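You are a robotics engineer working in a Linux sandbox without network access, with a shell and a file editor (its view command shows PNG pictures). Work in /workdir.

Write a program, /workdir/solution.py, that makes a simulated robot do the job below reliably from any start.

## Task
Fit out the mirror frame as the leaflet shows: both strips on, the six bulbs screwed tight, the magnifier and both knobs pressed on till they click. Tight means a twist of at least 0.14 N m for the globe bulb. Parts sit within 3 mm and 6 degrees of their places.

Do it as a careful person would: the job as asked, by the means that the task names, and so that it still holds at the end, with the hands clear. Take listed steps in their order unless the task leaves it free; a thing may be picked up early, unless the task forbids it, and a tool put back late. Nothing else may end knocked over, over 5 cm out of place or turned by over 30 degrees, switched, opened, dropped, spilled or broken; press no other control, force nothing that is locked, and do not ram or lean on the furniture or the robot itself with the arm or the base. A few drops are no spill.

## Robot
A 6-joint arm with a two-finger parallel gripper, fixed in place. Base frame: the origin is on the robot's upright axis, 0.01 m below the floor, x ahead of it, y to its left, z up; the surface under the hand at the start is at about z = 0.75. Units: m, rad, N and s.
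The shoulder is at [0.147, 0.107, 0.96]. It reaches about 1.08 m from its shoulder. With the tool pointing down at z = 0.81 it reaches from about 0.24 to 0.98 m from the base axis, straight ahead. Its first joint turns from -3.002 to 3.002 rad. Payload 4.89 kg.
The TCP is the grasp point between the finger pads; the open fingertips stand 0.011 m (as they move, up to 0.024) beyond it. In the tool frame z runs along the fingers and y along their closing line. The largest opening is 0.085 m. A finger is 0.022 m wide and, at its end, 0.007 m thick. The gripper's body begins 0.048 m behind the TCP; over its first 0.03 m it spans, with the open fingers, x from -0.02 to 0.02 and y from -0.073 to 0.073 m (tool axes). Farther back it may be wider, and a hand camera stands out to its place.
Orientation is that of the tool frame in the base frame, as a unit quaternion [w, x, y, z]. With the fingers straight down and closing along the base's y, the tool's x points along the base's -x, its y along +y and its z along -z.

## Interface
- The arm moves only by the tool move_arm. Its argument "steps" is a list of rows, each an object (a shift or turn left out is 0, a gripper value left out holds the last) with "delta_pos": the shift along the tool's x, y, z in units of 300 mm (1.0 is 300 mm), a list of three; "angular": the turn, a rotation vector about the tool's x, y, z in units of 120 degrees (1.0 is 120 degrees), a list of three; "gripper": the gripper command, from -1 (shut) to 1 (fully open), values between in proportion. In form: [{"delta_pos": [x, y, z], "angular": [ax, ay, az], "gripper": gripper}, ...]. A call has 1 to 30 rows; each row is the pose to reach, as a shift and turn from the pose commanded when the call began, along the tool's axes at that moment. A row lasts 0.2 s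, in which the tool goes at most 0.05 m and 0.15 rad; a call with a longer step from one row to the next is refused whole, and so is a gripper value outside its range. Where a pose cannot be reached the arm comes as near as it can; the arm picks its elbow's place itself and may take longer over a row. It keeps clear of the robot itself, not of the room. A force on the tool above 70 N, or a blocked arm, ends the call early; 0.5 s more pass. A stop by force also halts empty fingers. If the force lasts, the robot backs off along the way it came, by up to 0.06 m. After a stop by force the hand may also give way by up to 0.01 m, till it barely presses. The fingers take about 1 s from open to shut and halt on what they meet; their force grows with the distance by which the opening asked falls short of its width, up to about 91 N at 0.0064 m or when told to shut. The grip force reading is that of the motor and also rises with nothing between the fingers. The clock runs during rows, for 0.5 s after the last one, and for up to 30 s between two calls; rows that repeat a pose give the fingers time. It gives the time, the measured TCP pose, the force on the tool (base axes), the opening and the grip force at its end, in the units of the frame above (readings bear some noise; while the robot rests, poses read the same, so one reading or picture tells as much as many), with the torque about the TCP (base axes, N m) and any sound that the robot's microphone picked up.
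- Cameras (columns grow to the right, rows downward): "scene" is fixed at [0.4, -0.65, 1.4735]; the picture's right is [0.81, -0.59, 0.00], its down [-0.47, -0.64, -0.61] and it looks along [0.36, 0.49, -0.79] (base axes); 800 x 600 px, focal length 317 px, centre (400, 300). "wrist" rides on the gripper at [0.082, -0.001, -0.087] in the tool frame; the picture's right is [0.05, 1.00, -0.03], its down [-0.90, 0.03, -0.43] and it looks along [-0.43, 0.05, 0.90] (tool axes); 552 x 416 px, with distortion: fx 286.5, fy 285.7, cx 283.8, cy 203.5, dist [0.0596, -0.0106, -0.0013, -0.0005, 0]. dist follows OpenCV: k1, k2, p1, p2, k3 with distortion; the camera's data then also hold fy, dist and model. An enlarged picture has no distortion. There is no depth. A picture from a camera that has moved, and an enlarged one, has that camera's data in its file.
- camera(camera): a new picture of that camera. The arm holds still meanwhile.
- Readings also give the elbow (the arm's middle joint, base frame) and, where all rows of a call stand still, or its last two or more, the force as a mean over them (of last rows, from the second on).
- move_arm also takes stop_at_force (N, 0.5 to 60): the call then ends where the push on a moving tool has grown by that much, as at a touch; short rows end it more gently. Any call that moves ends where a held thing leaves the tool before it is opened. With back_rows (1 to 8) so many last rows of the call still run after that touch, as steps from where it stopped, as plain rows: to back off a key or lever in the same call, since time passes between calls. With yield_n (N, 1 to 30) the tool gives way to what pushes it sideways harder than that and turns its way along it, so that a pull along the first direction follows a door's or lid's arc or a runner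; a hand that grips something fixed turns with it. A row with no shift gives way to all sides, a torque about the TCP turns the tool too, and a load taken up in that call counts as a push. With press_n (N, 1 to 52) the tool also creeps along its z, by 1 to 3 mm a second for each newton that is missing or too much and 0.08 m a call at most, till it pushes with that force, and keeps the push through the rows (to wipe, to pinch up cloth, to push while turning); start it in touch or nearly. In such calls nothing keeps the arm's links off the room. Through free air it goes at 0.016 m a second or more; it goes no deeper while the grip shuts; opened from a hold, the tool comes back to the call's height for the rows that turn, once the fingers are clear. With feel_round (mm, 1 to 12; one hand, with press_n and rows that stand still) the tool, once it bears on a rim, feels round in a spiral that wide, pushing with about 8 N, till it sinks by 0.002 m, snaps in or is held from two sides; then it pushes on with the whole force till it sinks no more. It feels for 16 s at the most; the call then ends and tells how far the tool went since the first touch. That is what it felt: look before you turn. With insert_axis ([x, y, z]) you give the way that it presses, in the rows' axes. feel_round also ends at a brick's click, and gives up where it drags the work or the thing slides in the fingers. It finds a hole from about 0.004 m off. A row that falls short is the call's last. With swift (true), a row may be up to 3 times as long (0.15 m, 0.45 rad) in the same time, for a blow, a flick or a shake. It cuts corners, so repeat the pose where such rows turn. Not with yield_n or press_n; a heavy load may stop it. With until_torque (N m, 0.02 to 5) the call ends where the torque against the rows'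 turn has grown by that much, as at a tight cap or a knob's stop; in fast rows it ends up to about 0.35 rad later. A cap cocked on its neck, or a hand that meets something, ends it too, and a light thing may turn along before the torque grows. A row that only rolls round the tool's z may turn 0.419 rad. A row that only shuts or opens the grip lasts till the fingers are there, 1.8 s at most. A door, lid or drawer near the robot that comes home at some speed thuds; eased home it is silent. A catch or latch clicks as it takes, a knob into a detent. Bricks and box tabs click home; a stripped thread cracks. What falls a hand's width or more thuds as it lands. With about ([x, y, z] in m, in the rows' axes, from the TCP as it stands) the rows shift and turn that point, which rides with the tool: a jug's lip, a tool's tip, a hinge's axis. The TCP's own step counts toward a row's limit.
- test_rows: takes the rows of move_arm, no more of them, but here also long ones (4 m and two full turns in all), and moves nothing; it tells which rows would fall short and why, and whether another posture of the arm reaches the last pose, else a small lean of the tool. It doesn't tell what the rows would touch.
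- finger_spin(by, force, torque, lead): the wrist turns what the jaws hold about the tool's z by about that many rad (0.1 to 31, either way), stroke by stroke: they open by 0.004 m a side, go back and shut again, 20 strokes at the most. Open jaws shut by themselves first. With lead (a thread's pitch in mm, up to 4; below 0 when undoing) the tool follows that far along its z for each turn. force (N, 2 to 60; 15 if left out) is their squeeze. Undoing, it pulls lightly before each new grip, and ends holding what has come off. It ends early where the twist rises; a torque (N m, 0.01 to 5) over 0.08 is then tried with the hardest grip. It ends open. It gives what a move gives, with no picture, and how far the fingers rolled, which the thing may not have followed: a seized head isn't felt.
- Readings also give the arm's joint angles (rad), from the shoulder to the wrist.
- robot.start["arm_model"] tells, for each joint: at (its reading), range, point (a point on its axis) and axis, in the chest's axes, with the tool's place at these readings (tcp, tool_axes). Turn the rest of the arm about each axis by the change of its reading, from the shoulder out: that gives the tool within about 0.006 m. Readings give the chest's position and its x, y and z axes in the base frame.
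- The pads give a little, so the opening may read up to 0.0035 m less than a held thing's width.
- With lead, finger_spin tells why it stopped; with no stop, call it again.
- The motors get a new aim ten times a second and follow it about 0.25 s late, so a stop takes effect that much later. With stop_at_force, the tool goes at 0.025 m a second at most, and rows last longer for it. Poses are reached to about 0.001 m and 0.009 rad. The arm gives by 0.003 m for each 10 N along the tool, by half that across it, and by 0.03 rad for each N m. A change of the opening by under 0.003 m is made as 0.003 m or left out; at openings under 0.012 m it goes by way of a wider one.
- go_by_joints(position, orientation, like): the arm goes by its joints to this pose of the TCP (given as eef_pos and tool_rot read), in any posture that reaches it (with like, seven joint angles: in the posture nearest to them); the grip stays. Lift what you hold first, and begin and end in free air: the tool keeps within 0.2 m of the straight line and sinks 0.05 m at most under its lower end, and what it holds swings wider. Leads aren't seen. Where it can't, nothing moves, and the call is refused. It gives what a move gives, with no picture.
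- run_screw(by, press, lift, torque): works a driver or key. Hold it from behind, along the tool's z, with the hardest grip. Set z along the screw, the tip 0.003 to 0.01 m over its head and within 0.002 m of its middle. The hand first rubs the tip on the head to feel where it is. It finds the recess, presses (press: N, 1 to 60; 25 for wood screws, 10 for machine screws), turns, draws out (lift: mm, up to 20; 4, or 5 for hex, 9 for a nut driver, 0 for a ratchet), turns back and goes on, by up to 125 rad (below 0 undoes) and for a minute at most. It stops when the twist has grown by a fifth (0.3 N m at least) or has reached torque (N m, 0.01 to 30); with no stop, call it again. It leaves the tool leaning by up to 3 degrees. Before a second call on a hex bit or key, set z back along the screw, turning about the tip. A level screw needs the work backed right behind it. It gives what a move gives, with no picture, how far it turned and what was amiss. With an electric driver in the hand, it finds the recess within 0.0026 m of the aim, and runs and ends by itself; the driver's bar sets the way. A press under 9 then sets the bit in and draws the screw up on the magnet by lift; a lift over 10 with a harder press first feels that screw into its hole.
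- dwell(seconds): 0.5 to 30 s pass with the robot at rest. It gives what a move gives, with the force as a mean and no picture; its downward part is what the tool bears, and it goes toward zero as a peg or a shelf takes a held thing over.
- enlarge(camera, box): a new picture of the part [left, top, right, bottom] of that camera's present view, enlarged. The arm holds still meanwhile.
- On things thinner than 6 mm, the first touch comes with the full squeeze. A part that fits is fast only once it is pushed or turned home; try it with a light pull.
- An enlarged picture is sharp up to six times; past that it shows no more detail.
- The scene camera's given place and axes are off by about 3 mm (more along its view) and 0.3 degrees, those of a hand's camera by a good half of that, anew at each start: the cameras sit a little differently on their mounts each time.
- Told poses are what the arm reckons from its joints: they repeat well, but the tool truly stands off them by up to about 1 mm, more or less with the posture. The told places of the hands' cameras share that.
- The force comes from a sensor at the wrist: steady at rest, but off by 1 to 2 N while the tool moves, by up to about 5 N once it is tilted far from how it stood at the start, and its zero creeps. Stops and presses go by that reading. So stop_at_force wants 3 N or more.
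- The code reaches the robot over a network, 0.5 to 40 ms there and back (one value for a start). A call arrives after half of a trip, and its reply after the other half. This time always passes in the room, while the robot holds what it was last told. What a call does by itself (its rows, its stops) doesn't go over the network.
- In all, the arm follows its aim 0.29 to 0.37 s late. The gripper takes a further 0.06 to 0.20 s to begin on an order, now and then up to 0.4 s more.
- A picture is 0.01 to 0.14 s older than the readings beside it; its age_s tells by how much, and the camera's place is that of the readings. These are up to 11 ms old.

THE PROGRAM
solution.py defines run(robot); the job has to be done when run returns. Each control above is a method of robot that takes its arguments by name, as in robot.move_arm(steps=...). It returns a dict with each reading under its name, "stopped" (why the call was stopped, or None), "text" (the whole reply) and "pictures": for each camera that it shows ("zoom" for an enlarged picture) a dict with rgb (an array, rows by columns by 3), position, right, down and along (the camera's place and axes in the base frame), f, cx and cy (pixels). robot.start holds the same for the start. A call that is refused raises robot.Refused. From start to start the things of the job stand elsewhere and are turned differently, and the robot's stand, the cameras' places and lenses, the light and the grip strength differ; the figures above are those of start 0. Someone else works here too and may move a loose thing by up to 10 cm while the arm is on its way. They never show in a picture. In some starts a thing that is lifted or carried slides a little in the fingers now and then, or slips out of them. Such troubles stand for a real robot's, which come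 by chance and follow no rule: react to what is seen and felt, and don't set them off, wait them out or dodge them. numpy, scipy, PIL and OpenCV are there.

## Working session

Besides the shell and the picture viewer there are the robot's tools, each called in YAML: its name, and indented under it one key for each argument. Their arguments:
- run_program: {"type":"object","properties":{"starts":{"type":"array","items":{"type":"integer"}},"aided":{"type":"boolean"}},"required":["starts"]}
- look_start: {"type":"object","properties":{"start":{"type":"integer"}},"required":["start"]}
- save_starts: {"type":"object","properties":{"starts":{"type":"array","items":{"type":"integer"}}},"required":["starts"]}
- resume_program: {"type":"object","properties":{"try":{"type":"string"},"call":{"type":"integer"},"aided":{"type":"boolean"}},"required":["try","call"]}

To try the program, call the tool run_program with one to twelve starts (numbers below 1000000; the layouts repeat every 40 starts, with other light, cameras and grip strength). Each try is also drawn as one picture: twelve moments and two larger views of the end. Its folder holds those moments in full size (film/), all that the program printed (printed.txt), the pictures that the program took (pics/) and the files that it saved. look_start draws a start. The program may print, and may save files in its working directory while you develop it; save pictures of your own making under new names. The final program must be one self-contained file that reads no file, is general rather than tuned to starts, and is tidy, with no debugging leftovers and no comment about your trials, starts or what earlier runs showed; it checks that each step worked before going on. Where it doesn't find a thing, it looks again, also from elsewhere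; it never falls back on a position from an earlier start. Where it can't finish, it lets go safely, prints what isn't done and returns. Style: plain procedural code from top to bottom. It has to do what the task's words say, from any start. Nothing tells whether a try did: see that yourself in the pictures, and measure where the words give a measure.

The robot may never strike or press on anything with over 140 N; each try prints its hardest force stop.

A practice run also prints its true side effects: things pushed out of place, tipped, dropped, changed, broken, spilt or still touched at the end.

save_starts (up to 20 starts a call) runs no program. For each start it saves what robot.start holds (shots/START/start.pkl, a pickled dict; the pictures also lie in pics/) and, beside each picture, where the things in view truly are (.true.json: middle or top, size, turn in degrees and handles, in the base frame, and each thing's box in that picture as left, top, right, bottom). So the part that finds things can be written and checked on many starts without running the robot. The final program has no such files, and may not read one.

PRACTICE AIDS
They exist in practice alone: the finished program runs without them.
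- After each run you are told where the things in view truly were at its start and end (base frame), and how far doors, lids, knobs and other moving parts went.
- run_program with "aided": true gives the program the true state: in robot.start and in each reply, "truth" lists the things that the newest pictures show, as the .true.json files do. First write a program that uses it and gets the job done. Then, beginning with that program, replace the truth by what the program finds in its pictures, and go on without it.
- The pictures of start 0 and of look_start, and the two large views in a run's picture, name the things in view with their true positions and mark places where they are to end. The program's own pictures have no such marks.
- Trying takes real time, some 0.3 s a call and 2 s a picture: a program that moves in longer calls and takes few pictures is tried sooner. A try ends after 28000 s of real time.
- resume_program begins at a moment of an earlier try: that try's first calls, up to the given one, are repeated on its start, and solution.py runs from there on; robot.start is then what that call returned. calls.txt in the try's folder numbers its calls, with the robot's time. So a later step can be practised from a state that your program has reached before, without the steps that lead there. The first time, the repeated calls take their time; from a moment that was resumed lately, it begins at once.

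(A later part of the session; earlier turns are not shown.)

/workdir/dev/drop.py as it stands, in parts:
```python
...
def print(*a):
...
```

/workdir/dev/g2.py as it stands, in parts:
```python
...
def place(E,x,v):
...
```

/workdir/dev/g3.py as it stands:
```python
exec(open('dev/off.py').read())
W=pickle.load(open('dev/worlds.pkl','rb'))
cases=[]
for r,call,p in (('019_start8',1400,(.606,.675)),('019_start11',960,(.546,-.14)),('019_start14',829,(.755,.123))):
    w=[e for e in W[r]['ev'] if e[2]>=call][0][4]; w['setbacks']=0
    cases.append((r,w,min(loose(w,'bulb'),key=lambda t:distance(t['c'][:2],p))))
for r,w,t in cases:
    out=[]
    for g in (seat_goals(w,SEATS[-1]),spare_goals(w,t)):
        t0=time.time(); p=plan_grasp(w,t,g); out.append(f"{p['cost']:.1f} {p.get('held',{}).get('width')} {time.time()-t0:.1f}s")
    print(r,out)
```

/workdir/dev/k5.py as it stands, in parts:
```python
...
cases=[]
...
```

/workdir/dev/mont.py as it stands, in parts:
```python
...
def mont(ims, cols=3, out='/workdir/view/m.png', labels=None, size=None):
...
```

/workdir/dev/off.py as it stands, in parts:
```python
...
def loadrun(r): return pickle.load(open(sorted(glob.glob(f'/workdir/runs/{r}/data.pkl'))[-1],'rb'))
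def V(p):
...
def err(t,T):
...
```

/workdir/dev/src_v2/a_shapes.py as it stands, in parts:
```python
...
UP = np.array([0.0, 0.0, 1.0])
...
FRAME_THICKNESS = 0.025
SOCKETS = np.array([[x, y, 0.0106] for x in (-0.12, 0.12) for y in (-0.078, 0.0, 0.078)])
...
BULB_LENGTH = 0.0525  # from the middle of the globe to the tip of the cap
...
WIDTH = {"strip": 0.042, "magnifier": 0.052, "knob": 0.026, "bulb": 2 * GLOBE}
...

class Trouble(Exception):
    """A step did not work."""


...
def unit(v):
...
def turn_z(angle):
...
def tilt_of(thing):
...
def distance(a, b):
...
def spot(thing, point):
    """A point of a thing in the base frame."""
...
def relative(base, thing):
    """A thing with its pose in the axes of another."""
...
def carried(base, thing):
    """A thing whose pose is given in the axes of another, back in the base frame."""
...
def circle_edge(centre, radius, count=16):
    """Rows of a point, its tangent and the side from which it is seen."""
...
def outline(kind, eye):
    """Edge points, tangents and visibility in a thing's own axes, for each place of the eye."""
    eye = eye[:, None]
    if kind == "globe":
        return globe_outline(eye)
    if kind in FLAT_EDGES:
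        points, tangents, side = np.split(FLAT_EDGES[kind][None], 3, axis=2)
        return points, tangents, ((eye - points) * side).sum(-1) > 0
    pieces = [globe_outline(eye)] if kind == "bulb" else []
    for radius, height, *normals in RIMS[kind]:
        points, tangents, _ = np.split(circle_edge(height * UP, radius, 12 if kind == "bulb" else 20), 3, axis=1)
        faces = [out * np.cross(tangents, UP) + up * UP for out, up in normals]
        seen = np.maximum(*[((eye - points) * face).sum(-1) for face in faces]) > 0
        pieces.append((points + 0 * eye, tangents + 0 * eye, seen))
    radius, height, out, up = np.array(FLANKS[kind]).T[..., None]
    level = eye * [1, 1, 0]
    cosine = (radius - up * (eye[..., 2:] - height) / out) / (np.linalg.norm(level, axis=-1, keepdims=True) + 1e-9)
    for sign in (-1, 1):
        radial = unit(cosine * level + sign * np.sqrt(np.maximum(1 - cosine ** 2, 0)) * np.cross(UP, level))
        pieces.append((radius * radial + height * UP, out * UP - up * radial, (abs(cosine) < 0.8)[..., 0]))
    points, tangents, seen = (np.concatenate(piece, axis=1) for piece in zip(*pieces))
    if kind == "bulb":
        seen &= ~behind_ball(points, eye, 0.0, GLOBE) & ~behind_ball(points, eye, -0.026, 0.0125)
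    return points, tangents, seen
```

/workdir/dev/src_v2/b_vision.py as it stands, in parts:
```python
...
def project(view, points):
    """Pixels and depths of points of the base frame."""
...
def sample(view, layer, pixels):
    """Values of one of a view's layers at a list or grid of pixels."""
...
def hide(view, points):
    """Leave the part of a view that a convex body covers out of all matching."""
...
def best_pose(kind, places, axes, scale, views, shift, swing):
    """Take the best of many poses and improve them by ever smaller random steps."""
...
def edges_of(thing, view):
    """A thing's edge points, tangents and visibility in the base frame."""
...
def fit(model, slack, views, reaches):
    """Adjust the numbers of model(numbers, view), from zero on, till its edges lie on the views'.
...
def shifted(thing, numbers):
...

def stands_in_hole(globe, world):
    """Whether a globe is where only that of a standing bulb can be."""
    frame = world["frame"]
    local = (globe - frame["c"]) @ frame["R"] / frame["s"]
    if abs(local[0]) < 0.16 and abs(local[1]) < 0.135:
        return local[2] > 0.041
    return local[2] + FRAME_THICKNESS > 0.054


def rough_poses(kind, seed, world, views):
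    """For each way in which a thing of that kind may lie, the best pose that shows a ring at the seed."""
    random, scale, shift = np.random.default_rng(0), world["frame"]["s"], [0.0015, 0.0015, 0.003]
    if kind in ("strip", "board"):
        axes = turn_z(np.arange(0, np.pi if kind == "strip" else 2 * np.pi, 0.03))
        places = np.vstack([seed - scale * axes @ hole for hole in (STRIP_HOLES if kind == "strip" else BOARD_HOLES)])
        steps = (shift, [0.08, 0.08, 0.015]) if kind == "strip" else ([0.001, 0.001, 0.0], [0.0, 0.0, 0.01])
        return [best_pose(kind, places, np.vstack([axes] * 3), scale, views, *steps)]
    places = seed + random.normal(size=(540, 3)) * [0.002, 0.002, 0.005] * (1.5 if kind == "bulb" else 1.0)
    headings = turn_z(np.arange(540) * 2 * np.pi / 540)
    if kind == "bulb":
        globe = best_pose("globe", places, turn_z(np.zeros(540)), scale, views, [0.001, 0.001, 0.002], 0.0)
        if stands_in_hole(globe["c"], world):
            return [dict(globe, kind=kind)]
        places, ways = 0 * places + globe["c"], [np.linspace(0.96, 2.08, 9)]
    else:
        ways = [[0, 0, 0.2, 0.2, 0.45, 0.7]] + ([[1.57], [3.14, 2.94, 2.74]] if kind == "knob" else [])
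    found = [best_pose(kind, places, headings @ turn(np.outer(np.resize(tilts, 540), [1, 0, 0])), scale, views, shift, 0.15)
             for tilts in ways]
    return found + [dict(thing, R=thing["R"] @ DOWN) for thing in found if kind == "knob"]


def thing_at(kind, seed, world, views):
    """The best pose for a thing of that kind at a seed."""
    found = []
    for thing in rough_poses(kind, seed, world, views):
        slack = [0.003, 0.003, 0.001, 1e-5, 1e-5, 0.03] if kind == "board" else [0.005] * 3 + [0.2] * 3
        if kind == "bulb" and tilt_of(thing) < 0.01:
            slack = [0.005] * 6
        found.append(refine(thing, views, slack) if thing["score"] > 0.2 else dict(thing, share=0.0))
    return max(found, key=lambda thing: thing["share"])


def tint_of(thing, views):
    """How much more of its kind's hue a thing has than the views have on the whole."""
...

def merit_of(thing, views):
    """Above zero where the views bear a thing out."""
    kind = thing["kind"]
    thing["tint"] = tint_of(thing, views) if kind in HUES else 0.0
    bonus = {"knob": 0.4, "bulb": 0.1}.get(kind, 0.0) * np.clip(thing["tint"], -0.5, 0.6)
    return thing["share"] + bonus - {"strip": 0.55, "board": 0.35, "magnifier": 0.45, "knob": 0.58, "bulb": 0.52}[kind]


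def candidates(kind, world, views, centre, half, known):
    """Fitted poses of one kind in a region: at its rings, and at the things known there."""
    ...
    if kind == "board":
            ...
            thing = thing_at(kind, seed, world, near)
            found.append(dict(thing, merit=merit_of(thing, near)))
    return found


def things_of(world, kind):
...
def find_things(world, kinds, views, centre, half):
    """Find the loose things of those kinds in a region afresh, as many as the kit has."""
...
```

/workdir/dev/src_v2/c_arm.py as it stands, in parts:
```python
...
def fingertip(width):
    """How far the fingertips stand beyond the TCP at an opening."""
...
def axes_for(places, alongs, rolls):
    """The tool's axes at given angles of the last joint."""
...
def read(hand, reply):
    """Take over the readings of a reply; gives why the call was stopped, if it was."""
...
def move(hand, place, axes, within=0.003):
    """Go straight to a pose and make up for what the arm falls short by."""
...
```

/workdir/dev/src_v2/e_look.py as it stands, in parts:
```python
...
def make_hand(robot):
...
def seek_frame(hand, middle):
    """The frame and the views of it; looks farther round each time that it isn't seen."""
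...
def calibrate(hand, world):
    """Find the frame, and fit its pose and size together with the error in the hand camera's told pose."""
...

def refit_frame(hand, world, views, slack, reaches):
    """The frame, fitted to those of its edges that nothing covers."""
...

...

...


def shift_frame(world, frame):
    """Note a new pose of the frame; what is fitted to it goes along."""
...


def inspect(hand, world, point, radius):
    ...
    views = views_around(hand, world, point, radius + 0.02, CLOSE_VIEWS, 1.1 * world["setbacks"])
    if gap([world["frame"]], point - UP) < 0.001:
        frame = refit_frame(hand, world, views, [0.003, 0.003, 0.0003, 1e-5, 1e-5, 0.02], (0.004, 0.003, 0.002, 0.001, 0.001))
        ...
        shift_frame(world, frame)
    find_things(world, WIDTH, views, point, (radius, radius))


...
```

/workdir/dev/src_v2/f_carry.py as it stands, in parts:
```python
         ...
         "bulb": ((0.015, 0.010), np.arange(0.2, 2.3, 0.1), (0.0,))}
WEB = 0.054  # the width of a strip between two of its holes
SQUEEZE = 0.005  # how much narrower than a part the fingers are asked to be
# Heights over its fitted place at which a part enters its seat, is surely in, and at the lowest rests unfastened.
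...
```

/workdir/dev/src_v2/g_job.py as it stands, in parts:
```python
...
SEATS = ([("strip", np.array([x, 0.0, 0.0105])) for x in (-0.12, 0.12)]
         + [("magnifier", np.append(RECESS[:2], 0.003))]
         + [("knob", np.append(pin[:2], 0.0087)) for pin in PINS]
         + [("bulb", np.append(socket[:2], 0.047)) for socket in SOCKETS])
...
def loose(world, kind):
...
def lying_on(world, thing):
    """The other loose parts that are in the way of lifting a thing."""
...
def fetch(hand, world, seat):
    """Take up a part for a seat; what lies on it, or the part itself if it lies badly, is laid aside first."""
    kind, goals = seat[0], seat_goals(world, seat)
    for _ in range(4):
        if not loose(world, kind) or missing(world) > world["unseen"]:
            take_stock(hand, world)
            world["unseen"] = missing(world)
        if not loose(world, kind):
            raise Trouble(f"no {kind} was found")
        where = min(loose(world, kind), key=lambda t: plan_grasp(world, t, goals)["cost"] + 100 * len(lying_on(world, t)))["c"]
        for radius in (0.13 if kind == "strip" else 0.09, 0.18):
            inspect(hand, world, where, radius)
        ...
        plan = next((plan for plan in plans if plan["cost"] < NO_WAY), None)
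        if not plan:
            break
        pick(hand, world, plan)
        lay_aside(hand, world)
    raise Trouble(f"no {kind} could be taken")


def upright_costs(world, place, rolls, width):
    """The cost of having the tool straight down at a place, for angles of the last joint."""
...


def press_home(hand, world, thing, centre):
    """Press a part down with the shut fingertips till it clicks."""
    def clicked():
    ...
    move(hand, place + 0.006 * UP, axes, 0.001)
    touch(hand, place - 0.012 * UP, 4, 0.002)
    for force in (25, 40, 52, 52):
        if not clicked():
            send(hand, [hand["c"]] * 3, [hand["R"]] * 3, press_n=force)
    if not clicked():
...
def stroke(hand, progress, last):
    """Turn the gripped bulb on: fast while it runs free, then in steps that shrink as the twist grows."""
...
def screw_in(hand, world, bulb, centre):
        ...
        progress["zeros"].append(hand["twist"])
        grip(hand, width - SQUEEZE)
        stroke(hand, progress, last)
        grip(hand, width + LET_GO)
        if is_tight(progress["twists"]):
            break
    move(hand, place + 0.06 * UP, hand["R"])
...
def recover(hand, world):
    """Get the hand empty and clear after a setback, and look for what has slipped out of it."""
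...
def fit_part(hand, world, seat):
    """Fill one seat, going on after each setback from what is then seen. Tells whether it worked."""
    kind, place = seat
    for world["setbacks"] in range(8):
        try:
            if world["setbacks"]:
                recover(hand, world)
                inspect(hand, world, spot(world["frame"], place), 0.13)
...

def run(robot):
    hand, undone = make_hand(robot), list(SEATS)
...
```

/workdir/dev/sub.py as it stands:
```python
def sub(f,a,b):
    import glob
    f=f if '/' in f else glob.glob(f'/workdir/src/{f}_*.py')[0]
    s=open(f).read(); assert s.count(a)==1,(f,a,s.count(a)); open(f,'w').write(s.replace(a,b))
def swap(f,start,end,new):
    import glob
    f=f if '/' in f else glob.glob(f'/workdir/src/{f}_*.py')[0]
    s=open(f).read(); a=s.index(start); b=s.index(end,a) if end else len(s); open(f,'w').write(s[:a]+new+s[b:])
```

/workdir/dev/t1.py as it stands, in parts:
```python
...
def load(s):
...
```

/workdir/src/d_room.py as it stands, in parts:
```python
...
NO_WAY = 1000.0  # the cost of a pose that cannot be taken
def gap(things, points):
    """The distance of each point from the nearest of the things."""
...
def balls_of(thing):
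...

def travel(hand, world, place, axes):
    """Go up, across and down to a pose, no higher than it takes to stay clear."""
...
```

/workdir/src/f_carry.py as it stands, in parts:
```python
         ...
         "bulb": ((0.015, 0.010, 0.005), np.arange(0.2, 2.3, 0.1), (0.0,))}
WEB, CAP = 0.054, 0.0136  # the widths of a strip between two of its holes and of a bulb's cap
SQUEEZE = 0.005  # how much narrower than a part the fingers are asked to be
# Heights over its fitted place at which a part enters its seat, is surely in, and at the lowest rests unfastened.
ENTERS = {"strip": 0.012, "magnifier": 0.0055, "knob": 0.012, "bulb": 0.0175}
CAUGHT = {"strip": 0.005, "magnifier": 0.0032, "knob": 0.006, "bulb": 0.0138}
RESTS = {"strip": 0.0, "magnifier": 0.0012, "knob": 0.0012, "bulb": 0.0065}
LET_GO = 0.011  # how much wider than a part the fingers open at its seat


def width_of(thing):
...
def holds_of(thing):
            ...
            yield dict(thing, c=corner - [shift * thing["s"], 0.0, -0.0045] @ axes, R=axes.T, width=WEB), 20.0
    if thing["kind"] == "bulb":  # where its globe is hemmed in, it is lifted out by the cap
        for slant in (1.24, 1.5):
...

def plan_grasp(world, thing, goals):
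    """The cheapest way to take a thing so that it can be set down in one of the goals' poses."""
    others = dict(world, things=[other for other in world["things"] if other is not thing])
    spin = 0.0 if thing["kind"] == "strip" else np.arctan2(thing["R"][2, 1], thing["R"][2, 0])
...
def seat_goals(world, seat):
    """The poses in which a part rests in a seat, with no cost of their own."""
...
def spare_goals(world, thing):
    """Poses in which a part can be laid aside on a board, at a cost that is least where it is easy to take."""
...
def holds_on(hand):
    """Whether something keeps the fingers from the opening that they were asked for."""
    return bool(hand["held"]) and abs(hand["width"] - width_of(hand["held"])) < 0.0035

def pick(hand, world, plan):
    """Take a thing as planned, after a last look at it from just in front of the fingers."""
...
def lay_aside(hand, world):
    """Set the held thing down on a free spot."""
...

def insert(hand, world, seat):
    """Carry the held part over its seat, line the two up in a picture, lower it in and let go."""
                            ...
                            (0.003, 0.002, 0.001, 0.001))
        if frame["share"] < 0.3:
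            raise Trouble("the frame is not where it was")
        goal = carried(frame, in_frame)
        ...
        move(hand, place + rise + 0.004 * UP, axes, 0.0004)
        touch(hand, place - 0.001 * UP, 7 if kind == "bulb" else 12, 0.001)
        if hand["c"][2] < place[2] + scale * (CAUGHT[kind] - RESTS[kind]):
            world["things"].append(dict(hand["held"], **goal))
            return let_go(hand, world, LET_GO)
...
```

```bash
cd /workdir && export OMP_NUM_THREADS=1 OPENBLAS_NUM_THREADS=1 && cat > dev/k6.py <<'E'
exec(open('dev/off.py').read())
W=pickle.load(open('dev/worlds.pkl','rb')); rows=[]; cases=[]
for r in W:
    d=loadrun(r); ev=d['ev']
    for e,n in zip(ev,ev[1:]+[None]):
        if e[0] not in('inspect','take_stock'): continue
        k=[i for i,x in enumerate(ev) if x is e][0]; n=next((x for x in ev[k+1:] if x[0]!='refit_frame'),None)
        if n is None: continue
        P=d['pics'][e[1]:n[1]]; T=[q for p in P for q in p['truth'] or []]
        up=[q for q in T if q['name']=='globe bulb' and q['tilt']>100]
        bad=False
        for t in loose(n[4],'bulb'):
            if any(np.array_equal(t['c'],o['c']) for o in e[4]['things']): continue
            x,q=err(t,T); x=np.linalg.norm(x); b=balls_of(t)
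            rows.append((r,e[0],e[2],x,t['share'],t['tint'],t['merit'],np.degrees(tilt_of(t)),(t['c'][2]-n[4]['table'])/t['s'],(b[:,2]-b[:,3]).min()-n[4]['table'],gap([n[4]['frame']],t['c']-UP)<.001,q and q['tilt']))
            bad|=x>.008
        if (bad or up) and e[0]=='inspect': cases.append((r,e,P,T))
    del d
pickle.dump(rows,open('dev/bulbrows.pkl','wb')); pickle.dump(cases,open('dev/bulbcases.pkl','wb'))
E
python3 dev/k6.py; python3 - <<'E'
import pickle,numpy as np
np.set_printoptions(precision=3,suppress=True,linewidth=170)
R=pickle.load(open('/workdir/dev/bulbrows.pkl','rb'))
for r in R:
    if r[3]>.008: print(r[0][4:],r[1][:4],r[2],np.array(r[3:10]),int(r[10]),r[11])
for name in('inspect','take_stock'):
  for on in (0,1):
    for upr in (0,1):
        A=np.array([r[3:10] for r in R if r[3]<=.008 and r[1]==name and r[10]==on and (r[7]<10)==upr])
        if len(A): print(name,'onframe',on,'upright',upr,len(A),'share',np.sort(A[:,1])[:3],'tint',np.percentile(A[:,2],[0,50]),'merit',np.sort(A[:,3])[:4],'h',A[:,5].max().round(4),'low',A[:,6].min().round(4))
E
```

```text
start11 insp 751 [ 0.026  0.755  0.302  0.266 30.044  0.023 -0.022] 0 151
start11 insp 759 [ 0.021  0.654  0.378  0.172 59.283  0.023 -0.007] 0 151
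start11 insp 766 [ 0.025  0.696  0.484  0.225 35.896  0.022 -0.02 ] 0 151
start11 insp 799 [ 0.025  0.755  0.43   0.277 29.611  0.022 -0.022] 0 151
start12 take 664 [ 0.03   0.647  0.335  0.16  35.198  0.023 -0.02 ] 0 134
start14 take 1095 [ 0.398  0.519  0.052  0.004 42.966  0.018 -0.023] 0 0
start14 insp 1151 [ 0.399  0.545  0.194  0.044 75.087  0.013 -0.01 ] 0 0
start14 take 1308 [ 0.398  0.538  0.048  0.023 42.976  0.018 -0.023] 0 0
start14 insp 1371 [0.39  0.482 0.467 0.009 0.015 0.079 0.029] 0 0
start14 insp 1396 [ 0.394  0.528  0.196  0.028 74.213  0.037  0.016] 0 0
start14 insp 1416 [ 0.399  0.501  0.217  0.002 33.37   0.013 -0.034] 0 0
start2 take 612 [ 0.028  0.71   0.403  0.23  50.518  0.023 -0.013] 0 76
start8 take 748 [0.305 0.545 0.434 0.068 0.013 0.08  0.03 ] 0 79
start8 insp 804 [0.305 0.597 0.533 0.13  0.019 0.082 0.031] 0 79
start8 insp 821 [0.305 0.57  0.568 0.107 0.004 0.081 0.031] 0 79
start8 insp 838 [0.305 0.568 0.555 0.103 0.025 0.081 0.031] 0 79
start8 insp 914 [ 0.189  0.476  0.575  0.014 48.291  0.041  0.004] 0 71
start8 insp 941 [ 0.125  0.477  0.552  0.013 62.075  0.051  0.024] 1 0
start8 insp 955 [ 0.228  0.551  0.54   0.085 58.01   0.029 -0.002] 0 71
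start8 insp 982 [ 0.223  0.479  0.61   0.019 89.514  0.029  0.006] 0 71
start8 insp 1009 [ 0.187  0.461  0.624  0.001 50.153  0.039  0.003] 0 71
start8 take 1043 [ 0.223  0.49   0.598  0.03  77.964  0.028  0.006] 0 71
start8 insp 1106 [ 0.223  0.506  0.615  0.046 83.66   0.028  0.006] 0 71
start8 take 1140 [ 0.226  0.47   0.586  0.008 51.214  0.028 -0.008] 0 71
start8 take 1210 [ 0.224  0.464  0.591  0.003 59.426  0.028 -0.002] 0 71
inspect onframe 0 upright 0 242 share [0.72  0.722 0.733] tint [0.102 0.555] merit [0.233 0.255 0.26  0.271] h 0.0299 low -0.0018
inspect onframe 0 upright 1 22 share [0.738 0.743 0.747] tint [0.429 0.545] merit [0.269 0.274 0.278 0.288] h 0.062 low 0.0074
inspect onframe 1 upright 0 16 share [0.752 0.765 0.775] tint [0.152 0.351] merit [0.267 0.279 0.281 0.282] h 0.0587 low 0.0246
inspect onframe 1 upright 1 7 share [0.756 0.782 0.788] tint [0.3   0.486] merit [0.286 0.314 0.317 0.347] h 0.0837 low 0.0299
take_stock onframe 0 upright 0 98 share [0.671 0.741 0.753] tint [0.218 0.518] merit [0.19  0.276 0.281 0.287] h 0.0296 low -0.002
take_stock onframe 0 upright 1 18 share [0.73  0.767 0.771] tint [0.359 0.484] merit [0.246 0.289 0.293 0.307] h 0.0614 low 0.0078
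take_stock onframe 1 upright 0 1 share [0.759] tint [0.491 0.491] merit [0.288] h 0.0481 low 0.0262
```

```bash
cd /workdir && export OMP_NUM_THREADS=1 OPENBLAS_NUM_THREADS=1 && cat > /tmp/p.py <<'E'
exec(open('dev/sub.py').read())
# no cap hold
sub('f','''WEB, CAP = 0.054, 0.0136  # the widths of a strip between two of its holes and of a bulb's cap
''','''WEB = 0.054  # the width of a strip between two of its holes
''')
swap('f','''    if thing["kind"] == "bulb":  # where its globe''','\n\ndef plan_grasp','')
# bulbs: cap up, through the table, false ones
swap('b','def stands_in_hole','def rough_poses','''def over_frame(world, point):
    return gap([world["frame"]], point - UP) < 0.008


def stands_in_hole(globe, world):
    """Whether a globe is where only that of a standing bulb can be."""
    height = (globe[2] - world["table"]) / world["frame"]["s"]
    return height > (FRAME_THICKNESS + 0.041 if over_frame(world, globe) else 0.054)


''')
sub('b','[np.linspace(0.96, 2.08, 9)]','[np.linspace(1.0, 1.6, 5), np.linspace(1.75, 2.95, 7)]')
sub('b','''    return max(found, key=lambda thing: thing["share"])
''','''    if kind == "bulb":
        found = [thing for thing in found if spot(thing, -BULB_LENGTH * UP)[2] > world["table"]] or found
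    return max(found, key=lambda thing: thing["share"])
''')
swap('b','def merit_of','def candidates','''def merit_of(thing, world, views):
    """Above zero where the views bear a thing out."""
    kind, bonus = thing["kind"], 0.0
    if kind == "knob":
        bonus = 0.4 * np.clip(tint_of(thing, views), -0.5, 0.6)
    if kind == "bulb":
        bonus = 0.1 * np.clip(tint_of(thing, views), -0.5, 0.6)
        if over_frame(world, thing["c"]):
            bonus += 0.12 * (tilt_of(thing) < 0.1)  # a pale globe stands out less against the frame
        elif thing["c"][2] > world["table"] + 0.07 * thing["s"]:
            return -1.0
    return thing["share"] + bonus - LEAST_SHARE[kind]


''')
sub('b','''            found.append(dict(thing, merit=merit_of(thing, near)))
    return''','''            found.append(dict(thing, merit=merit_of(thing, world, near)))
    return''')
sub('b','merit_of(thing, near)','merit_of(thing, world, near)')
sub('a','''

class Trouble''','''# The share of a thing's edges that has to be seen for it to count as found.
LEAST_SHARE = {"strip": 0.55, "board": 0.35, "magnifier": 0.45, "knob": 0.58, "bulb": 0.63}


class Trouble''')
E
python3 /tmp/p.py; grep -n -B3 -A3 LEAST_SHARE src/a_shapes.py; cat > dev/k7.py <<'E'
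exec(open('dev/off.py').read())
for r,e,P,T in pickle.load(open('dev/bulbcases.pkl','rb')):
    w=e[4]; old=list(w['things']); p,rad=e[5]; find_things(w,['bulb'],[V(x) for x in P],p,(rad,rad))
    print(r,e[2],[(np.linalg.norm(err(t,T)[0]).round(3).item(),round(float(t['share']),2),int(np.degrees(tilt_of(t))),err(t,T)[1]['tilt']) for t in loose(w,'bulb') if not any(t is o for o in old)])
E
python3 dev/k7.py
```

```text
52-# Pale and yellow, as weights of a picture's brightness, warmth and redness.
53-HUES = {"bulb": (0.0, -1.0, 0.0), "magnifier": (0.0, -1.0, 0.0), "knob": (0.0, 1.0, -1.5)}
54-# The share of a thing's edges that has to be seen for it to count as found.
55:LEAST_SHARE = {"strip": 0.55, "board": 0.35, "magnifier": 0.45, "knob": 0.58, "bulb": 0.63}
56-
57-
58-class Trouble(Exception):
014_start13 836 [(0.001, 0.8, 116, 119)]
014_start13 845 [(0.002, 0.81, 116, 119)]
014_start13 852 [(0.002, 0.79, 117, 119)]
014_start7 96 [(0.001, 0.84, 67, 68)]
014_start7 119 []
014_start7 127 []
014_start7 134 [(0.001, 0.79, 70, 71)]
014_start7 141 [(0.001, 0.78, 70, 71), (0.001, 0.77, 70, 71)]
014_start7 164 []
014_start7 171 []
014_start7 195 []
014_start7 207 []
014_start7 231 []
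014_start7 247 [(0.001, 0.81, 99, 101)]
016_start3 96 [(0.002, 0.85, 71, 71)]
016_start3 120 []
016_start3 128 []
016_start3 151 []
016_start3 158 []
016_start3 183 []
016_start3 198 []
016_start3 220 []
016_start3 235 []
016_start3 258 []
016_start3 272 [(0.001, 0.83, 71, 71)]
016_start3 295 [(0.001, 0.79, 0, 0)]
016_start3 394 [(0.001, 0.87, 71, 71), (0.0, 0.86, 70, 71)]
016_start3 421 [(0.001, 0.75, 0, 0)]
016_start3 516 [(0.001, 0.86, 70, 71)]
016_start3 541 [(0.001, 0.79, 0, 0)]
016_start3 641 [(0.002, 0.84, 69, 71)]
016_start3 664 [(0.001, 0.75, 0, 0)]
016_start3 767 [(0.002, 0.82, 70, 71)]
016_start3 792 [(0.001, 0.8, 0, 0)]
016_start3 895 [(0.001, 0.83, 101, 104)]
016_start4 96 [(0.001, 0.84, 67, 69)]
016_start4 119 []
016_start4 126 [(0.001, 0.86, 71, 71), (0.001, 0.86, 69, 71)]
016_start4 149 []
016_start4 156 []
016_start4 179 []
016_start4 193 [(0.001, 0.85, 69, 71), (0.001, 0.83, 70, 71)]
016_start4 216 []
016_start4 231 [(0.001, 0.84, 67, 69)]
016_start4 254 []
016_start4 268 [(0.0, 0.92, 0, 0), (0.001, 0.85, 70, 71)]
016_start4 291 [(0.001, 0.83, 0, 0)]
016_start4 386 [(0.0, 0.84, 67, 69)]
016_start4 410 [(0.001, 0.83, 0, 0)]
016_start4 494 [(0.001, 0.86, 69, 71)]
016_start4 520 [(0.001, 0.83, 0, 0)]
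016_start4 601 [(0.001, 0.84, 70, 71)]
016_start4 625 [(0.001, 0.8, 0, 0)]
016_start4 712 [(0.0, 0.83, 71, 71)]
016_start4 728 []
016_start4 736 [(0.001, 0.84, 69, 71)]
016_start4 758 [(0.001, 0.83, 0, 0)]
016_start4 853 [(0.001, 0.82, 100, 102)]
019_start11 751 [(0.001, 0.84, 150, 151)]
019_start11 759 [(0.001, 0.83, 150, 151)]
019_start11 766 [(0.0, 0.83, 88, 90), (0.001, 0.77, 150, 151)]
019_start11 791 [(0.001, 0.83, 0, 0)]
019_start11 799 [(0.001, 0.8, 150, 151)]
019_start12 96 [(0.002, 0.85, 71, 71), (0.001, 0.79, 0, 0)]
019_start12 115 []
019_start12 122 []
019_start12 129 [(0.001, 0.85, 70, 71)]
019_start12 148 []
019_start12 155 []
019_start12 162 [(0.001, 0.83, 71, 71)]
019_start12 185 []
019_start12 192 []
019_start12 211 []
019_start12 218 []
019_start12 225 []
019_start12 245 [(0.001, 0.84, 70, 71), (0.001, 0.76, 0, 0)]
019_start12 267 []
019_start12 274 []
019_start12 293 []
019_start12 300 []
019_start12 307 []
019_start12 327 []
019_start12 335 []
019_start12 342 []
019_start12 367 []
019_start12 382 []
019_start12 401 []
019_start12 408 []
019_start12 415 []
019_start12 435 []
019_start12 443 []
019_start12 450 [(0.001, 0.82, 70, 71)]
019_start12 474 []
019_start12 489 []
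019_start12 509 []
019_start12 516 []
019_start12 523 []
019_start12 547 []
019_start12 562 [(0.001, 0.87, 0, 0), (0.001, 0.79, 69, 71)]
019_start12 582 [(0.002, 0.81, 70, 71)]
019_start12 589 [(0.002, 0.82, 70, 71)]
019_start12 596 [(0.001, 0.81, 69, 71)]
019_start12 619 [(0.001, 0.73, 0, 0), (0.002, 0.82, 70, 71)]
019_start12 627 [(0.001, 0.8, 70, 71)]
019_start12 649 [(0.002, 0.77, 70, 71)]
019_start12 657 [(0.002, 0.82, 70, 71)]
019_start12 720 [(0.001, 0.84, 69, 71)]
019_start12 742 [(0.001, 0.75, 0, 0), (0.002, 0.79, 70, 71)]
019_start12 750 [(0.001, 0.81, 87, 87)]
019_start12 770 [(0.001, 0.82, 70, 71)]
019_start12 777 [(0.002, 0.76, 70, 71), (0.001, 0.72, 67, 71)]
019_start12 784 [(0.001, 0.8, 69, 71)]
019_start12 808 [(0.001, 0.69, 0, 0), (0.001, 0.75, 68, 71)]
019_start12 816 [(0.001, 0.8, 69, 71)]
019_start12 839 [(0.001, 0.76, 0, 0)]
019_start12 846 [(0.001, 0.81, 100, 102)]
019_start14 1151 []
019_start14 1371 []
019_start14 1396 []
019_start14 1416 []
019_start8 804 []
019_start8 821 []
019_start8 838 []
019_start8 914 [(0.002, 0.85, 70, 71)]
019_start8 941 [(0.001, 0.88, 70, 71)]
019_start8 955 []
019_start8 982 []
019_start8 1009 []
019_start8 1106 []
```

```bash
cd /workdir && export OMP_NUM_THREADS=1 OPENBLAS_NUM_THREADS=1 && cat > /tmp/p.py <<'E'
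exec(open('dev/sub.py').read())
swap('e','def refit_frame','def shift_frame','''def fit_frame(world, frame, views, slack, reaches):
    """The frame, fitted to those of its edges that nothing covers."""
    solid, open_views = [thing for thing in world["things"] if thing["kind"] in WIDTH], []
    for view in views:
        points = edges_of(frame, view)[0]
        rays = points + np.arange(0.002, 0.1, 0.005)[:, None, None] * unit(view["eye"] - points)
        open_views.append(dict(view, uncovered=gap(solid, rays).min(0) > 0.0005))

    def model(numbers, view):
        points, tangents, seen = edges_of(shifted(frame, numbers), view)
        return points, tangents, seen & view["uncovered"]

    numbers, share = fit(model, slack, open_views, reaches)
    return dict(shifted(frame, numbers), share=share)


def refit_frame(hand, world, views, slack, reaches):
    """The frame as the views show it: about where it was, or pushed a little way."""
    for view in views if hand["held"] else ():
        ring = circle_edge(0, 1.0)[:, :3] @ view["axes"].T
        hide(view, np.vstack([ball[:3] + (ball[3] + 0.005) * ring for ball in balls_of(carried(hand, hand["held"]))]))
    frame, steps = world["frame"], np.random.default_rng(0).normal(size=(2500, 3))
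    pushed = best_pose("frame", frame["c"] + steps * [0.012, 0.012, 0.0], turn_z(0.04 * steps[:, 2]) @ frame["R"],
                       frame["s"], views, [0.002, 0.002, 0.0], [0.0, 0.0, 0.01])
    same, pushed = (fit_frame(world, start, views, slack, reaches) for start in (frame, pushed))
    return pushed if pushed["share"] > same["share"] + 0.08 else same


def has_moved(world, frame):
    return distance(spot(frame, SOCKETS), spot(world["frame"], SOCKETS)).max() > 0.004


''')
swap('e','    if gap([world["frame"]], point - UP) < 0.001:','    find_things(world, WIDTH, views, point','''    if over_frame(world, point):
        slack = [0.003, 0.003, 0.0003, 1e-5, 1e-5, 0.02]
        shift_frame(world, refit_frame(hand, world, views, slack, (0.004, 0.003, 0.002, 0.001, 0.001)))
        if world["frame"]["share"] < 0.67:
            frame = seek_frame(hand, world["frame"]["c"])[0]
            frame = dict(world["frame"], c=np.append(frame["c"][:2], world["frame"]["c"][2]), R=frame["R"])
            if has_moved(world, frame):
                shift_frame(world, frame)
                raise Trouble("the frame has been moved")
''')
sub('f','''        if frame["share"] < 0.3:
''','''        if frame["share"] < 0.35 or has_moved(world, frame):
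''')
sub('f','''        touch(hand, place - 0.001 * UP, 7 if kind == "bulb" else 12, 0.001)
        if hand["c"][2] < place[2] + scale * (CAUGHT[kind] - RESTS[kind]):
''','''        touch(hand, place - 0.005 * UP, 7 if kind == "bulb" else 12, 0.001)
        if -0.0035 < hand["c"][2] - place[2] < scale * (CAUGHT[kind] - RESTS[kind]):
''')
# nudge
s=open('src/g_job.py').read(); a=s.index('def upright_costs'); b=s.index('def press_home'); up=s[a:b]; s=s[:a]+s[b:]; open('src/g_job.py','w').write(s)
sub('d','def travel(',up+'def travel(')
sub('f','def insert(','''def push_free(hand, world, thing):
    """With the shut fingertips, push a part that is hemmed in a little way toward where there is most room."""
    others = dict(world, things=[other for other in world["things"] if other is not thing])
    balls, rolls, pushes = balls_of(thing), np.linspace(-2.5, 2.5, 21), []
    for way in circle_edge(0, 1.0, 36)[:, :3]:
        back = (balls[:, 3] - (balls[:, :3] - thing["c"]) @ way).max()
        start = thing["c"] - (back + 0.02) * way + (fingertip(0.0) - 0.004) * UP
        costs = upright_costs(world, start, rolls, 0.0)
        costs += sum(upright_costs(others, start + along * way, rolls, 0.0) for along in (0.02, 0.04, PUSH))
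        room = [(gap([world["frame"]] + others["things"], balls[:, :3] + along * way) - balls[:, 3]).min()
                for along in (0.015, 0.03, 0.045)]
        if costs.min() < NO_WAY and min(room) > -0.003:
            pushes.append((room[-1] - 0.0001 * costs.min(), start, way, rolls[costs.argmin()]))
    if not pushes:
        raise Trouble(f"the {thing['kind']} is out of the fingers' reach")
    _, start, way, angle = max(pushes, key=lambda push: push[0])
    axes = axes_for(start, -UP, angle)
    grip(hand, 0.0)
    travel(hand, world, start + 0.05 * UP, axes)
    touch(hand, start, 4, 0.004)
    touch(hand, hand["c"] + PUSH * way, 4, 0.002)
    move(hand, hand["c"] - 0.003 * way + 0.06 * UP, axes)


def insert(''')
sub('f','''LET_GO = 0.011  # how much wider than a part the fingers open at its seat
''','''LET_GO = 0.011  # how much wider than a part the fingers open at its seat
PUSH = 0.055  # the stroke with which a part that is hemmed in is pushed
''')
sub('g','''        if not plan:
            break
        pick(hand, world, plan)
        lay_aside(hand, world)
''','''        if plan:
            pick(hand, world, plan)
            lay_aside(hand, world)
        else:
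            push_free(hand, world, near[0])
''')
E
python3 /tmp/p.py; sed '/^for r,w,t in cases/,$d' dev/g3.py > dev/k5.py && cat >> dev/k5.py <<'E'
grip=lambda *a:0; move=lambda *a:0
def travel(h,w,p,a): h['c']=p
def touch(h,p,*a): h['c']=p; print('  ',relative(w['frame'],dict(c=p,R=np.eye(3)))['c']/t['s'])
for r,w,t in cases:
    print(r,relative(w['frame'],t)['c']/t['s']); push_free({},w,t)
d=loadrun('019_start1'); 
for e in d['ev']:
    if e[0]=='refit_frame' and 740<e[2]<1030:
        h=e[3]; vs=[V(p) for p in d['pics'][e[1]-(1 if h['held'] else 3):e[1]]]; t0=time.time()
        f=refit_frame(h,e[4],vs,*(([0.001, 0.001, 0.0003, 1e-5, 1e-5, 0.003],(0.003, 0.002, 0.001, 0.001)) if h['held'] else ([0.003, 0.003, 0.0003, 1e-5, 1e-5, 0.02], (0.004, 0.003, 0.002, 0.001, 0.001))))
        print(e[2],bool(h['held']),round(f['share'],2),has_moved(e[4],f),err(f,d['pics'][e[1]-1]['truth'])[0][:2],round(time.time()-t0,1))
E
python3 dev/k5.py
```

```text
019_start8 [-0.032  0.416 -0.003]
   [-0.07   0.401  0.016]
   [-0.022  0.42   0.016]
019_start11 [ 0.173 -0.005 -0.003]
   [ 0.166 -0.048  0.018]
   [0.175 0.009 0.018]
019_start14 [-0.124  0.147 -0.002]
   [-0.165  0.141  0.016]
   [-0.114  0.149  0.016]
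747 False 0.86 False [ 0.001 -0.   ] 0.4
766 True 0.7 False [ 0. -0.] 0.1
779 False 0.89 False [ 0.    -0.001] 0.3
786 False 0.84 False [ 0.001 -0.001] 0.3
799 True 0.8 True [-0.     0.001] 0.1
813 False 0.87 True [-0. -0.] 0.3
833 True 0.79 True [-0.  0.] 0.1
840 True 0.63 True [-0.001 -0.   ] 0.1
847 True 0.65 True [-0.001  0.   ] 0.1
861 False 0.89 True [-0. -0.] 0.3
881 True 0.71 True [-0.    -0.001] 0.1
895 False 0.87 True [-0.    -0.001] 0.3
914 True 0.9 True [-0. -0.] 0.1
919 True 0.89 True [-0. -0.] 0.1
926 True 0.88 True [-0. -0.] 0.1
933 True 0.88 True [ 0.    -0.001] 0.1
940 True 0.89 True [-0. -0.] 0.1
947 True 0.89 True [-0. -0.] 0.1
954 True 0.91 True [-0. -0.] 0.1
961 True 0.88 True [-0. -0.] 0.1
981 False 0.88 True [-0.    -0.001] 0.3
1000 True 0.89 True [-0. -0.] 0.1
1007 True 0.87 True [-0.  0.] 0.1
1014 True 0.88 False [0. 0.] 0.1
1027 False 0.88 False [-0.    -0.001] 0.3
```

```bash
cd /workdir && export OMP_NUM_THREADS=1 OPENBLAS_NUM_THREADS=1 && sed '/^for r,w,t in cases/,$d' dev/g3.py > dev/k5.py && cat >> dev/k5.py <<'E'
r,world,thing=cases[1]
others = dict(world, things=[other for other in world["things"] if other is not thing]); goals=spare_goals(world,thing)
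balls, rolls = balls_of(thing), np.linspace(-2.5, 2.5, 21)
for way in circle_edge(0, 1.0, 36)[:, :3]:
    back = (balls[:, 3] - (balls[:, :3] - thing["c"]) @ way).max()
    start = thing["c"] - (back + 0.02) * way + (fingertip(0.0) - 0.004) * UP
    costs = upright_costs(world, start, rolls, 0.0); c0=costs.min()
    costs += sum(upright_costs(others, start + along * way, rolls, 0.0) for along in (0.02, 0.04, PUSH))
    room = [(gap([world["frame"]] + others["things"], balls[:, :3] + along * way) - balls[:, 3]).min() for along in (0.015, 0.03, 0.045)]
    if min(room)>-.007: print((way@world['frame']['R'])[:2],int(c0),int(costs.min()),np.array(room),[int(plan_grasp(others,dict(thing,c=thing['c']+a*way),goals)['cost']) for a in(.035,.06)])
E
python3 dev/k5.py
```

```text
[-0.149 -0.989] 0 0 [-0.002 -0.004 -0.006] [1000, 1000]
[ 0.025 -1.   ] 0 0 [ 0.001 -0.    -0.003] [1000, 1000]
[ 0.198 -0.98 ] 1005 1007 [ 0.    -0.004 -0.005] [1000, 1000]
[ 0.365 -0.931] 1015 2023 [-0.002 -0.005 -0.005] [31, 1000]
[ 0.521 -0.853] 1024 2035 [-0.004 -0.005 -0.005] [28, 23]
[ 0.662 -0.75 ] 1030 2045 [-0.005 -0.005 -0.005] [25, 31]
[ 0.782 -0.624] 1068 2101 [-0.005 -0.005 -0.005] [21, 29]
[ 0.878 -0.478] 1136 2165 [-0.005 -0.005 -0.005] [17, 29]
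[ 0.948 -0.319] 1183 2216 [-0.005 -0.005 -0.005] [16, 29]
[ 0.989 -0.149] 1226 2286 [-0.005 -0.005 -0.005] [15, 29]
[1.    0.025] 1211 2256 [-0.005 -0.005 -0.005] [14, 29]
[0.98  0.198] 1166 2205 [-0.005 -0.005 -0.005] [14, 27]
[0.931 0.365] 1110 2149 [-0.005 -0.005 -0.005] [14, 27]
[0.853 0.521] 1043 2081 [-0.005 -0.005 -0.005] [14, 26]
[0.75  0.662] 1035 2071 [-0.003 -0.005 -0.005] [15, 14]
[0.624 0.782] 1029 2068 [-0.001 -0.005 -0.005] [18, 13]
[0.478 0.878] 1021 2032 [ 0.001 -0.003 -0.005] [25, 13]
[0.319 0.948] 1009 1011 [ 0.003  0.001 -0.001] [1000, 14]
[0.149 0.989] 0 0 [0.003 0.005 0.007] [1000, 26]
[-0.025  1.   ] 0 0 [-0.    -0.    -0.001] [1000, 1000]
```

```bash
cd /workdir && ls runs/002_start0/pics runs/003_start0/pics | head -40; ls view pics | head -30
```

```text
runs/002_start0/pics:
000_scene.json
000_scene.png
000_wrist.json
000_wrist.png
001_zoom.json
001_zoom.png
002_zoom.json
002_zoom.png
003_zoom.json
003_zoom.png
004_zoom.json
004_zoom.png
005_zoom.json
005_zoom.png
006_zoom.json
006_zoom.png

runs/003_start0/pics:
000_scene.json
000_scene.png
000_wrist.json
000_wrist.png
002_wrist.json
002_wrist.png
003_wrist.json
003_wrist.png
004_zoom.json
004_zoom.png
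005_zoom.json
005_zoom.png
006_zoom.json
006_zoom.png
008_wrist.json
008_wrist.png
009_zoom.json
009_zoom.png
013_wrist.json
013_wrist.png
014_zoom.json
pics:

view:
m.png
```

```bash
cd /workdir && export OMP_NUM_THREADS=1 OPENBLAS_NUM_THREADS=1 && cat > dev/k8.py <<'E'
exec(open('dev/off.py').read())
ims=[]
for f in ('014_start0','019_start12'):
    d=pickle.load(open(f'dev/survey_{f}.pkl','rb')); L=things_of(d['world'],'leaflet')[0]
    x,y=np.meshgrid(np.linspace(-.215,.215,560),np.linspace(.295,-.005,390)); G=spot(L,np.dstack([x,y,0*x]))
    v=max([V(d['pics'][0]),V(d['pics'][-1])],key=lambda v:sample(v,'clear',project(v,G)[0]).mean())
    im=cv2.remap(v['rgb'],project(v,G)[0].astype(np.float32),None,cv2.INTER_CUBIC); ims.append(np.clip(im*(190/im.mean()),0,255))
mont(ims,2)
E
python3 dev/k8.py
```

```text
(no output)
```

View /workdir/view/m.png

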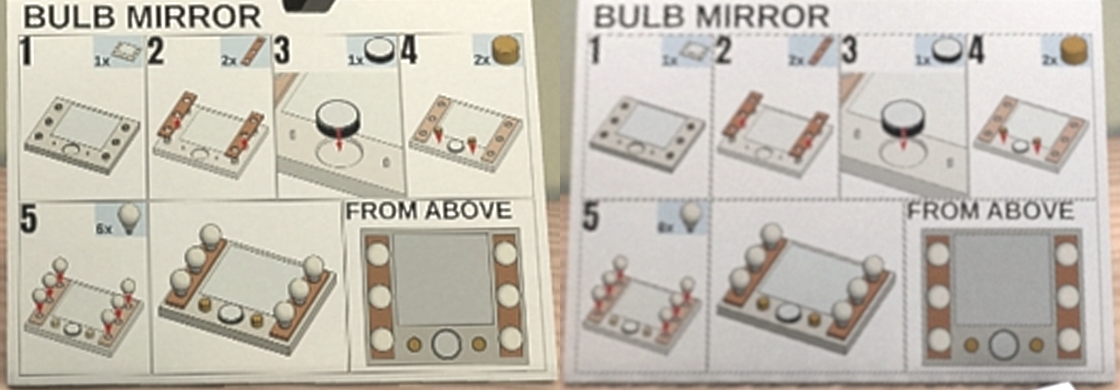

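```bash
cd /workdir && export OMP_NUM_THREADS=1 OPENBLAS_NUM_THREADS=1 && cat > /tmp/p.py <<'E'
exec(open('dev/sub.py').read())
sub('g','''    touch(hand, place - 0.012 * UP, 4, 0.002)
''','''    touch(hand, place - 0.012 * UP, 4, 0.002)
    if hand["c"][2] < place[2] - 0.005 and not clicked():
        raise Trouble(f"the {thing['kind']} was not felt in its seat")
''')
sub('g','''        grip(hand, width - SQUEEZE)
        stroke(hand, progress, last)
''','''        grip(hand, width - SQUEEZE)
        if hand["width"] < width - PADS_GIVE:
            raise Trouble("the bulb was not felt between the fingers")
        stroke(hand, progress, last)
''')
sub('f','''width_of(hand["held"])) < 0.0035''','''width_of(hand["held"])) < PADS_GIVE''')
sub('f','''# Heights over its fitted''','''PADS_GIVE = 0.0035  # how much narrower than a part the opening may read
# Heights over its fitted''')
sub('g','''    for world["setbacks"] in range(8):
        try:
            if world["setbacks"]:
''','''    for setbacks in range(8):
        world["setbacks"] = setbacks
        try:
            if setbacks:
''')
sub('g','''        where = min(loose(world, kind), key=lambda t: plan_grasp(world, t, goals)["cost"] + 100 * len(lying_on(world, t)))["c"]
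''','''        where = min(loose(world, kind), key=rank)["c"]
''')
sub('g','''    kind, goals = seat[0], seat_goals(world, seat)
    for _ in range(4):
''','''    kind, goals = seat[0], seat_goals(world, seat)

    def rank(thing):  # first what has fallen on the frame, then what is easiest to take
        cost = plan_grasp(world, thing, goals)["cost"] + 100 * len(lying_on(world, thing))
        return not over_frame(world, thing["c"]), cost

    for _ in range(5):
''')
swap('g','def run(robot)',None,'''def stand_clear(hand, world):
    """Set down whatever is still held and lift the hand away from the work."""
    for _ in range(3):
        try:
            recover(hand, world)
            return move(hand, np.append(hand["c"][:2], world["table"] + 0.3), hand["R"])
        except (Trouble, hand["robot"].Refused) as trouble:
            print(f"Setback: {trouble}.")


def run(robot):
    hand, undone = make_hand(robot), list(SEATS)
    world = {"things": [], "unseen": 0, "setbacks": 0, "clutter": (np.zeros(2), np.ones((1, 1))),
             "random": np.random.default_rng(0)}
    try:
        calibrate(hand, world)
        while undone and fit_part(hand, world, undone[0]):
            undone.pop(0)
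        stand_clear(hand, world)
    except (Trouble, robot.Refused) as trouble:
        print(f"Stopped: {trouble}.")
    print("Not fitted: " + ", ".join(kind for kind, _ in undone) + "." if undone else "The mirror is fitted out.")
''')
E
python3 /tmp/p.py; python3 - <<'E'
import json,glob,collections
C=collections.defaultdict(list)
for s in range(20):
    seen=set()
    for f in glob.glob(f'/workdir/shots/{s}/pics/*.true.json'):
        for t in json.load(open(f))['things']:
            k=(t['name'],tuple(t['centre']))
            if k not in seen: seen.add(k); C[t['name']].append(t['tilt'])
for k in('magnifier','socket strip','dimmer knob'): print(k,sorted(C[k]))
E
grep -h "picked w" runs/01[469]_*/log.txt | awk '{print $6}' | sort -n | uniq -c | awk '{printf "%s:%s ",$2,$1}'; echo; grep -h -B4 "== fitted \(knob\|magn\)" runs/01[469]_*/log.txt | grep touch | awk -F'[][]' '{print $4}' | awk '{print $3}' | sort -n | tr '\n' ' '; grep -h "stroke left" runs/016_*/log.txt | awk '{print int($10/5)*5}' | sort -n | uniq -c | tr '\n' ' '
```

```text
magnifier [0, 0, 0, 0, 0, 0, 0, 0, 0, 0, 0, 0, 0, 0, 0, 0, 0, 9, 9]
socket strip [0, 0, 0, 0, 0, 0, 0, 0, 0, 0, 0, 0, 0, 0, 0, 0, 0, 0, 0, 0, 0, 0, 0, 0, 0, 0, 0, 0, 0, 0, 0, 0, 0, 0, 0, 0, 0, 10]
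dimmer knob [0, 0, 0, 0, 0, 0, 0, 0, 0, 0, 0, 0, 0, 0, 0, 0, 0, 0, 0, 0, 0, 0, 0, 0, 0, 0, 0, 0, 0, 0, 0, 0, 18, 19, 20, 24, 90]
-2.3:9 -2.2:18 -2.1:11 -2.0:7 -1.9:3 -1.8:9 -1.7:3 -1.5:1 -1.4:5 -1.3:5 -1.2:1 -1.1:2 -1.0:9 -0.9:5 -0.8:7 -0.7:11 -0.6:12 -0.5:8 -0.4:6 -0.3:21 -0.2:10 -0.1:18 -0.0:6 0.0:3 0.1:34 0.2:11 0.3:2 0.4:2 0.5:2 
11. 11.1 11.1 11.1 11.3 11.4 11.5 11.5 11.5 11.5 11.6 11.7 11.8 11.8 11.8 11.9 11.9 11.9 12. 12. 12. 12. 12. 12. 12.1 12.1 12.1 12.2 12.2 12.2 12.3 12.3 12.3 12.3 12.4 12.4 12.4 12.5 12.5 12.5 12.6 12.7       1 10      23 15      41 20      10 25      10 30      11 35 
```

```bash
cd /workdir && for r in 016_start3 016_start4 016_start5 016_start10; do grep -h -A3 "pick bu" runs/$r/log.txt | grep picked | awk '{printf "%s/%s ",$6,$8}'; echo; grep -h "stroke left" runs/$r/log.txt | awk '{printf "%d ",$10}'; echo; done; tail -3 runs/016_start3/calls.txt | cut -c1-200; grep "stroke left" runs/016_start4/log.txt | tail -5 | cut -c1-220
```

```text
-2.0/14.6 -2.0/14.8 -2.0/14.4 -0.4/32.3 -1.2/32.0 -0.4/32.4 
24 16 32 32 28 32 22 14 32 21 25 20 25 33 21 18 24 32 21 24 24 32 23 26 33 17 25 33 21 33 
-1.1/21.1 -2.2/16.7 -0.6/21.5 -1.5/16.1 -2.2/16.2 -2.2/15.9 
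21 16 21 16 20 21 21 15 21 21 21 16 21 16 16 16 21 16 
-0.7/21.8 -1.9/16.3 -1.0/17.2 -2.2/16.2 -2.2/15.8 -2.2/16.3 -2.2/16.0 
21 21 16 21 16 22 22 15 21 22 15 17 16 21 22 16 16 21 21 16 22 16 16 22 
-0.9/33.8 -0.9/35.6 -2.0/24.7 -2.0/20.9 -2.0/23.6 -2.0/23.4 
23 27 35 19 26 36 28 21 35 23 36 36 35 21 27 36 22 36 37 20 35 27 21 35 
1020 1446.3 s move_arm
1021 1447.5 s move_arm
1022 1449.3 s move_arm
[784 p163 1804s]   stroke left 6.54 z 0.8184 grip 16.2 F [-0.5, -0.2, 0.6] 3
[851 p163 2004s]   stroke left 1.64 z 0.8160 grip 16.4 F [-4.1, -2.3, 6.5] 2 2 3 2 2 2 3 2 3 3 2 2 3 3 2 3 2 2 2 2 2 1 2 1 2 2 3 3 5 6 8 7 9 10 10 11 11 11 11 12 12 14 14 15 15 16 15 15 17 18 18 18 18 18 18 18 17 18 18 2
[896 p172 2079s]   stroke left 11.29 z 0.8204 grip 16.6 F [0.3, 0.1, 0.2] 2
[904 p172 2107s]   stroke left 5.86 z 0.8176 grip 21.7 F [-0.7, -0.1, 0.5] 1 3
[967 p172 2308s]   stroke left 0.80 z 0.8151 grip 16.3 F [-0.3, 0.1, 3.2] 3 3 2 2 2 2 3 2 2 3 3 2 2 3 3 3 2 2 3 2 3 3 2 2 2 2 2 2 2 3 2 2 4 12 10 12 12 13 13 13 14 15 15 15 16 15 16 17 18 19 19 18 18 19 18 19 19 17 21 46
```

```bash
cd /workdir && awk 'length>120{print FILENAME":"FNR": "$0}' src/*.py; python3 -m pyflakes --version 2>&1 | head -1; grep -n "tint" src/*.py | head
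```

```text
src/b_vision.py:259:     found = [best_pose(kind, places, headings @ turn(np.outer(np.resize(tilts, 540), [1, 0, 0])), scale, views, shift, 0.15)
src/b_vision.py:333:         if thing["kind"] in kinds and "fitted" not in thing and len(near) > 1 and all(abs(thing["c"] - centre)[:2] < half):
src/c_arm.py:117:     return read(hand, hand["robot"].move_arm(steps=[{"angular": [0.0, 0.0, float(a / TURN_UNIT)]} for a in angles], **options))
src/d_room.py:43:     return np.hypot(spaces[cells[..., 1], cells[..., 0]], np.maximum(points[..., 2] - world["table"] - CLUTTER_HEIGHT, 0))
src/e_look.py:37:         hide(view, spot(hand, [(x, side * (half + out), tip - back) for out, back in finger for x in (-0.0125, 0.0125)]))
src/e_look.py:166:     views = survey(hand, middle + turn_z(2.0 * world["setbacks"]) @ [0.0, 0.04, 0.0] * bool(world["setbacks"]), KIT_SURVEY)
src/f_carry.py:98:         room = [(gap(others, places[:, None] + balls[:, :3] @ axes.transpose(0, 2, 1) + shift + 0.002 * UP) - balls[:, 3]).min(1)
src/f_carry.py:152:                      turn(random.normal(size=(3000, 3)) * swing * [1, 3, 1]), held["s"], views, [0.002, 0.0002, 0.002], swing)
src/f_carry.py:208:     for nudge in 0.0015 * np.array([[0, 0, 0], [0, 0, 0], [1, 0, 0], [-1, 0, 0], [0, 1, 0], [0, -1, 0], [2, 0, 0], [-2, 0, 0]]):
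src/g_job.py:37:     return [other for kind in WIDTH for other in loose(world, kind) if other is not thing and other["c"][2] > thing["c"][2]
src/g_job.py:60:         near = sorted((t for t in loose(world, kind) if distance(t["c"], where) < radius), key=lambda t: distance(t["c"], where))
src/g_job.py:85:     axes = axes_for(place, -UP, rolls[np.argmin(upright_costs(world, place + 0.012 * UP, rolls, 0.0) + 0.1 * abs(rolls))])
python3.13: No module named pyflakes
src/b_vision.py:277:def tint_of(thing, views):
src/b_vision.py:280:    tints = [np.median(sample(v, "small", project(v, inner)[0]), axis=0) - v["usual"] for v in views]
src/b_vision.py:281:    return np.percentile(np.dot(tints, HUES[thing["kind"]]), 60)
src/b_vision.py:288:        bonus = 0.4 * np.clip(tint_of(thing, views), -0.5, 0.6)
src/b_vision.py:290:        bonus = 0.1 * np.clip(tint_of(thing, views), -0.5, 0.6)
```

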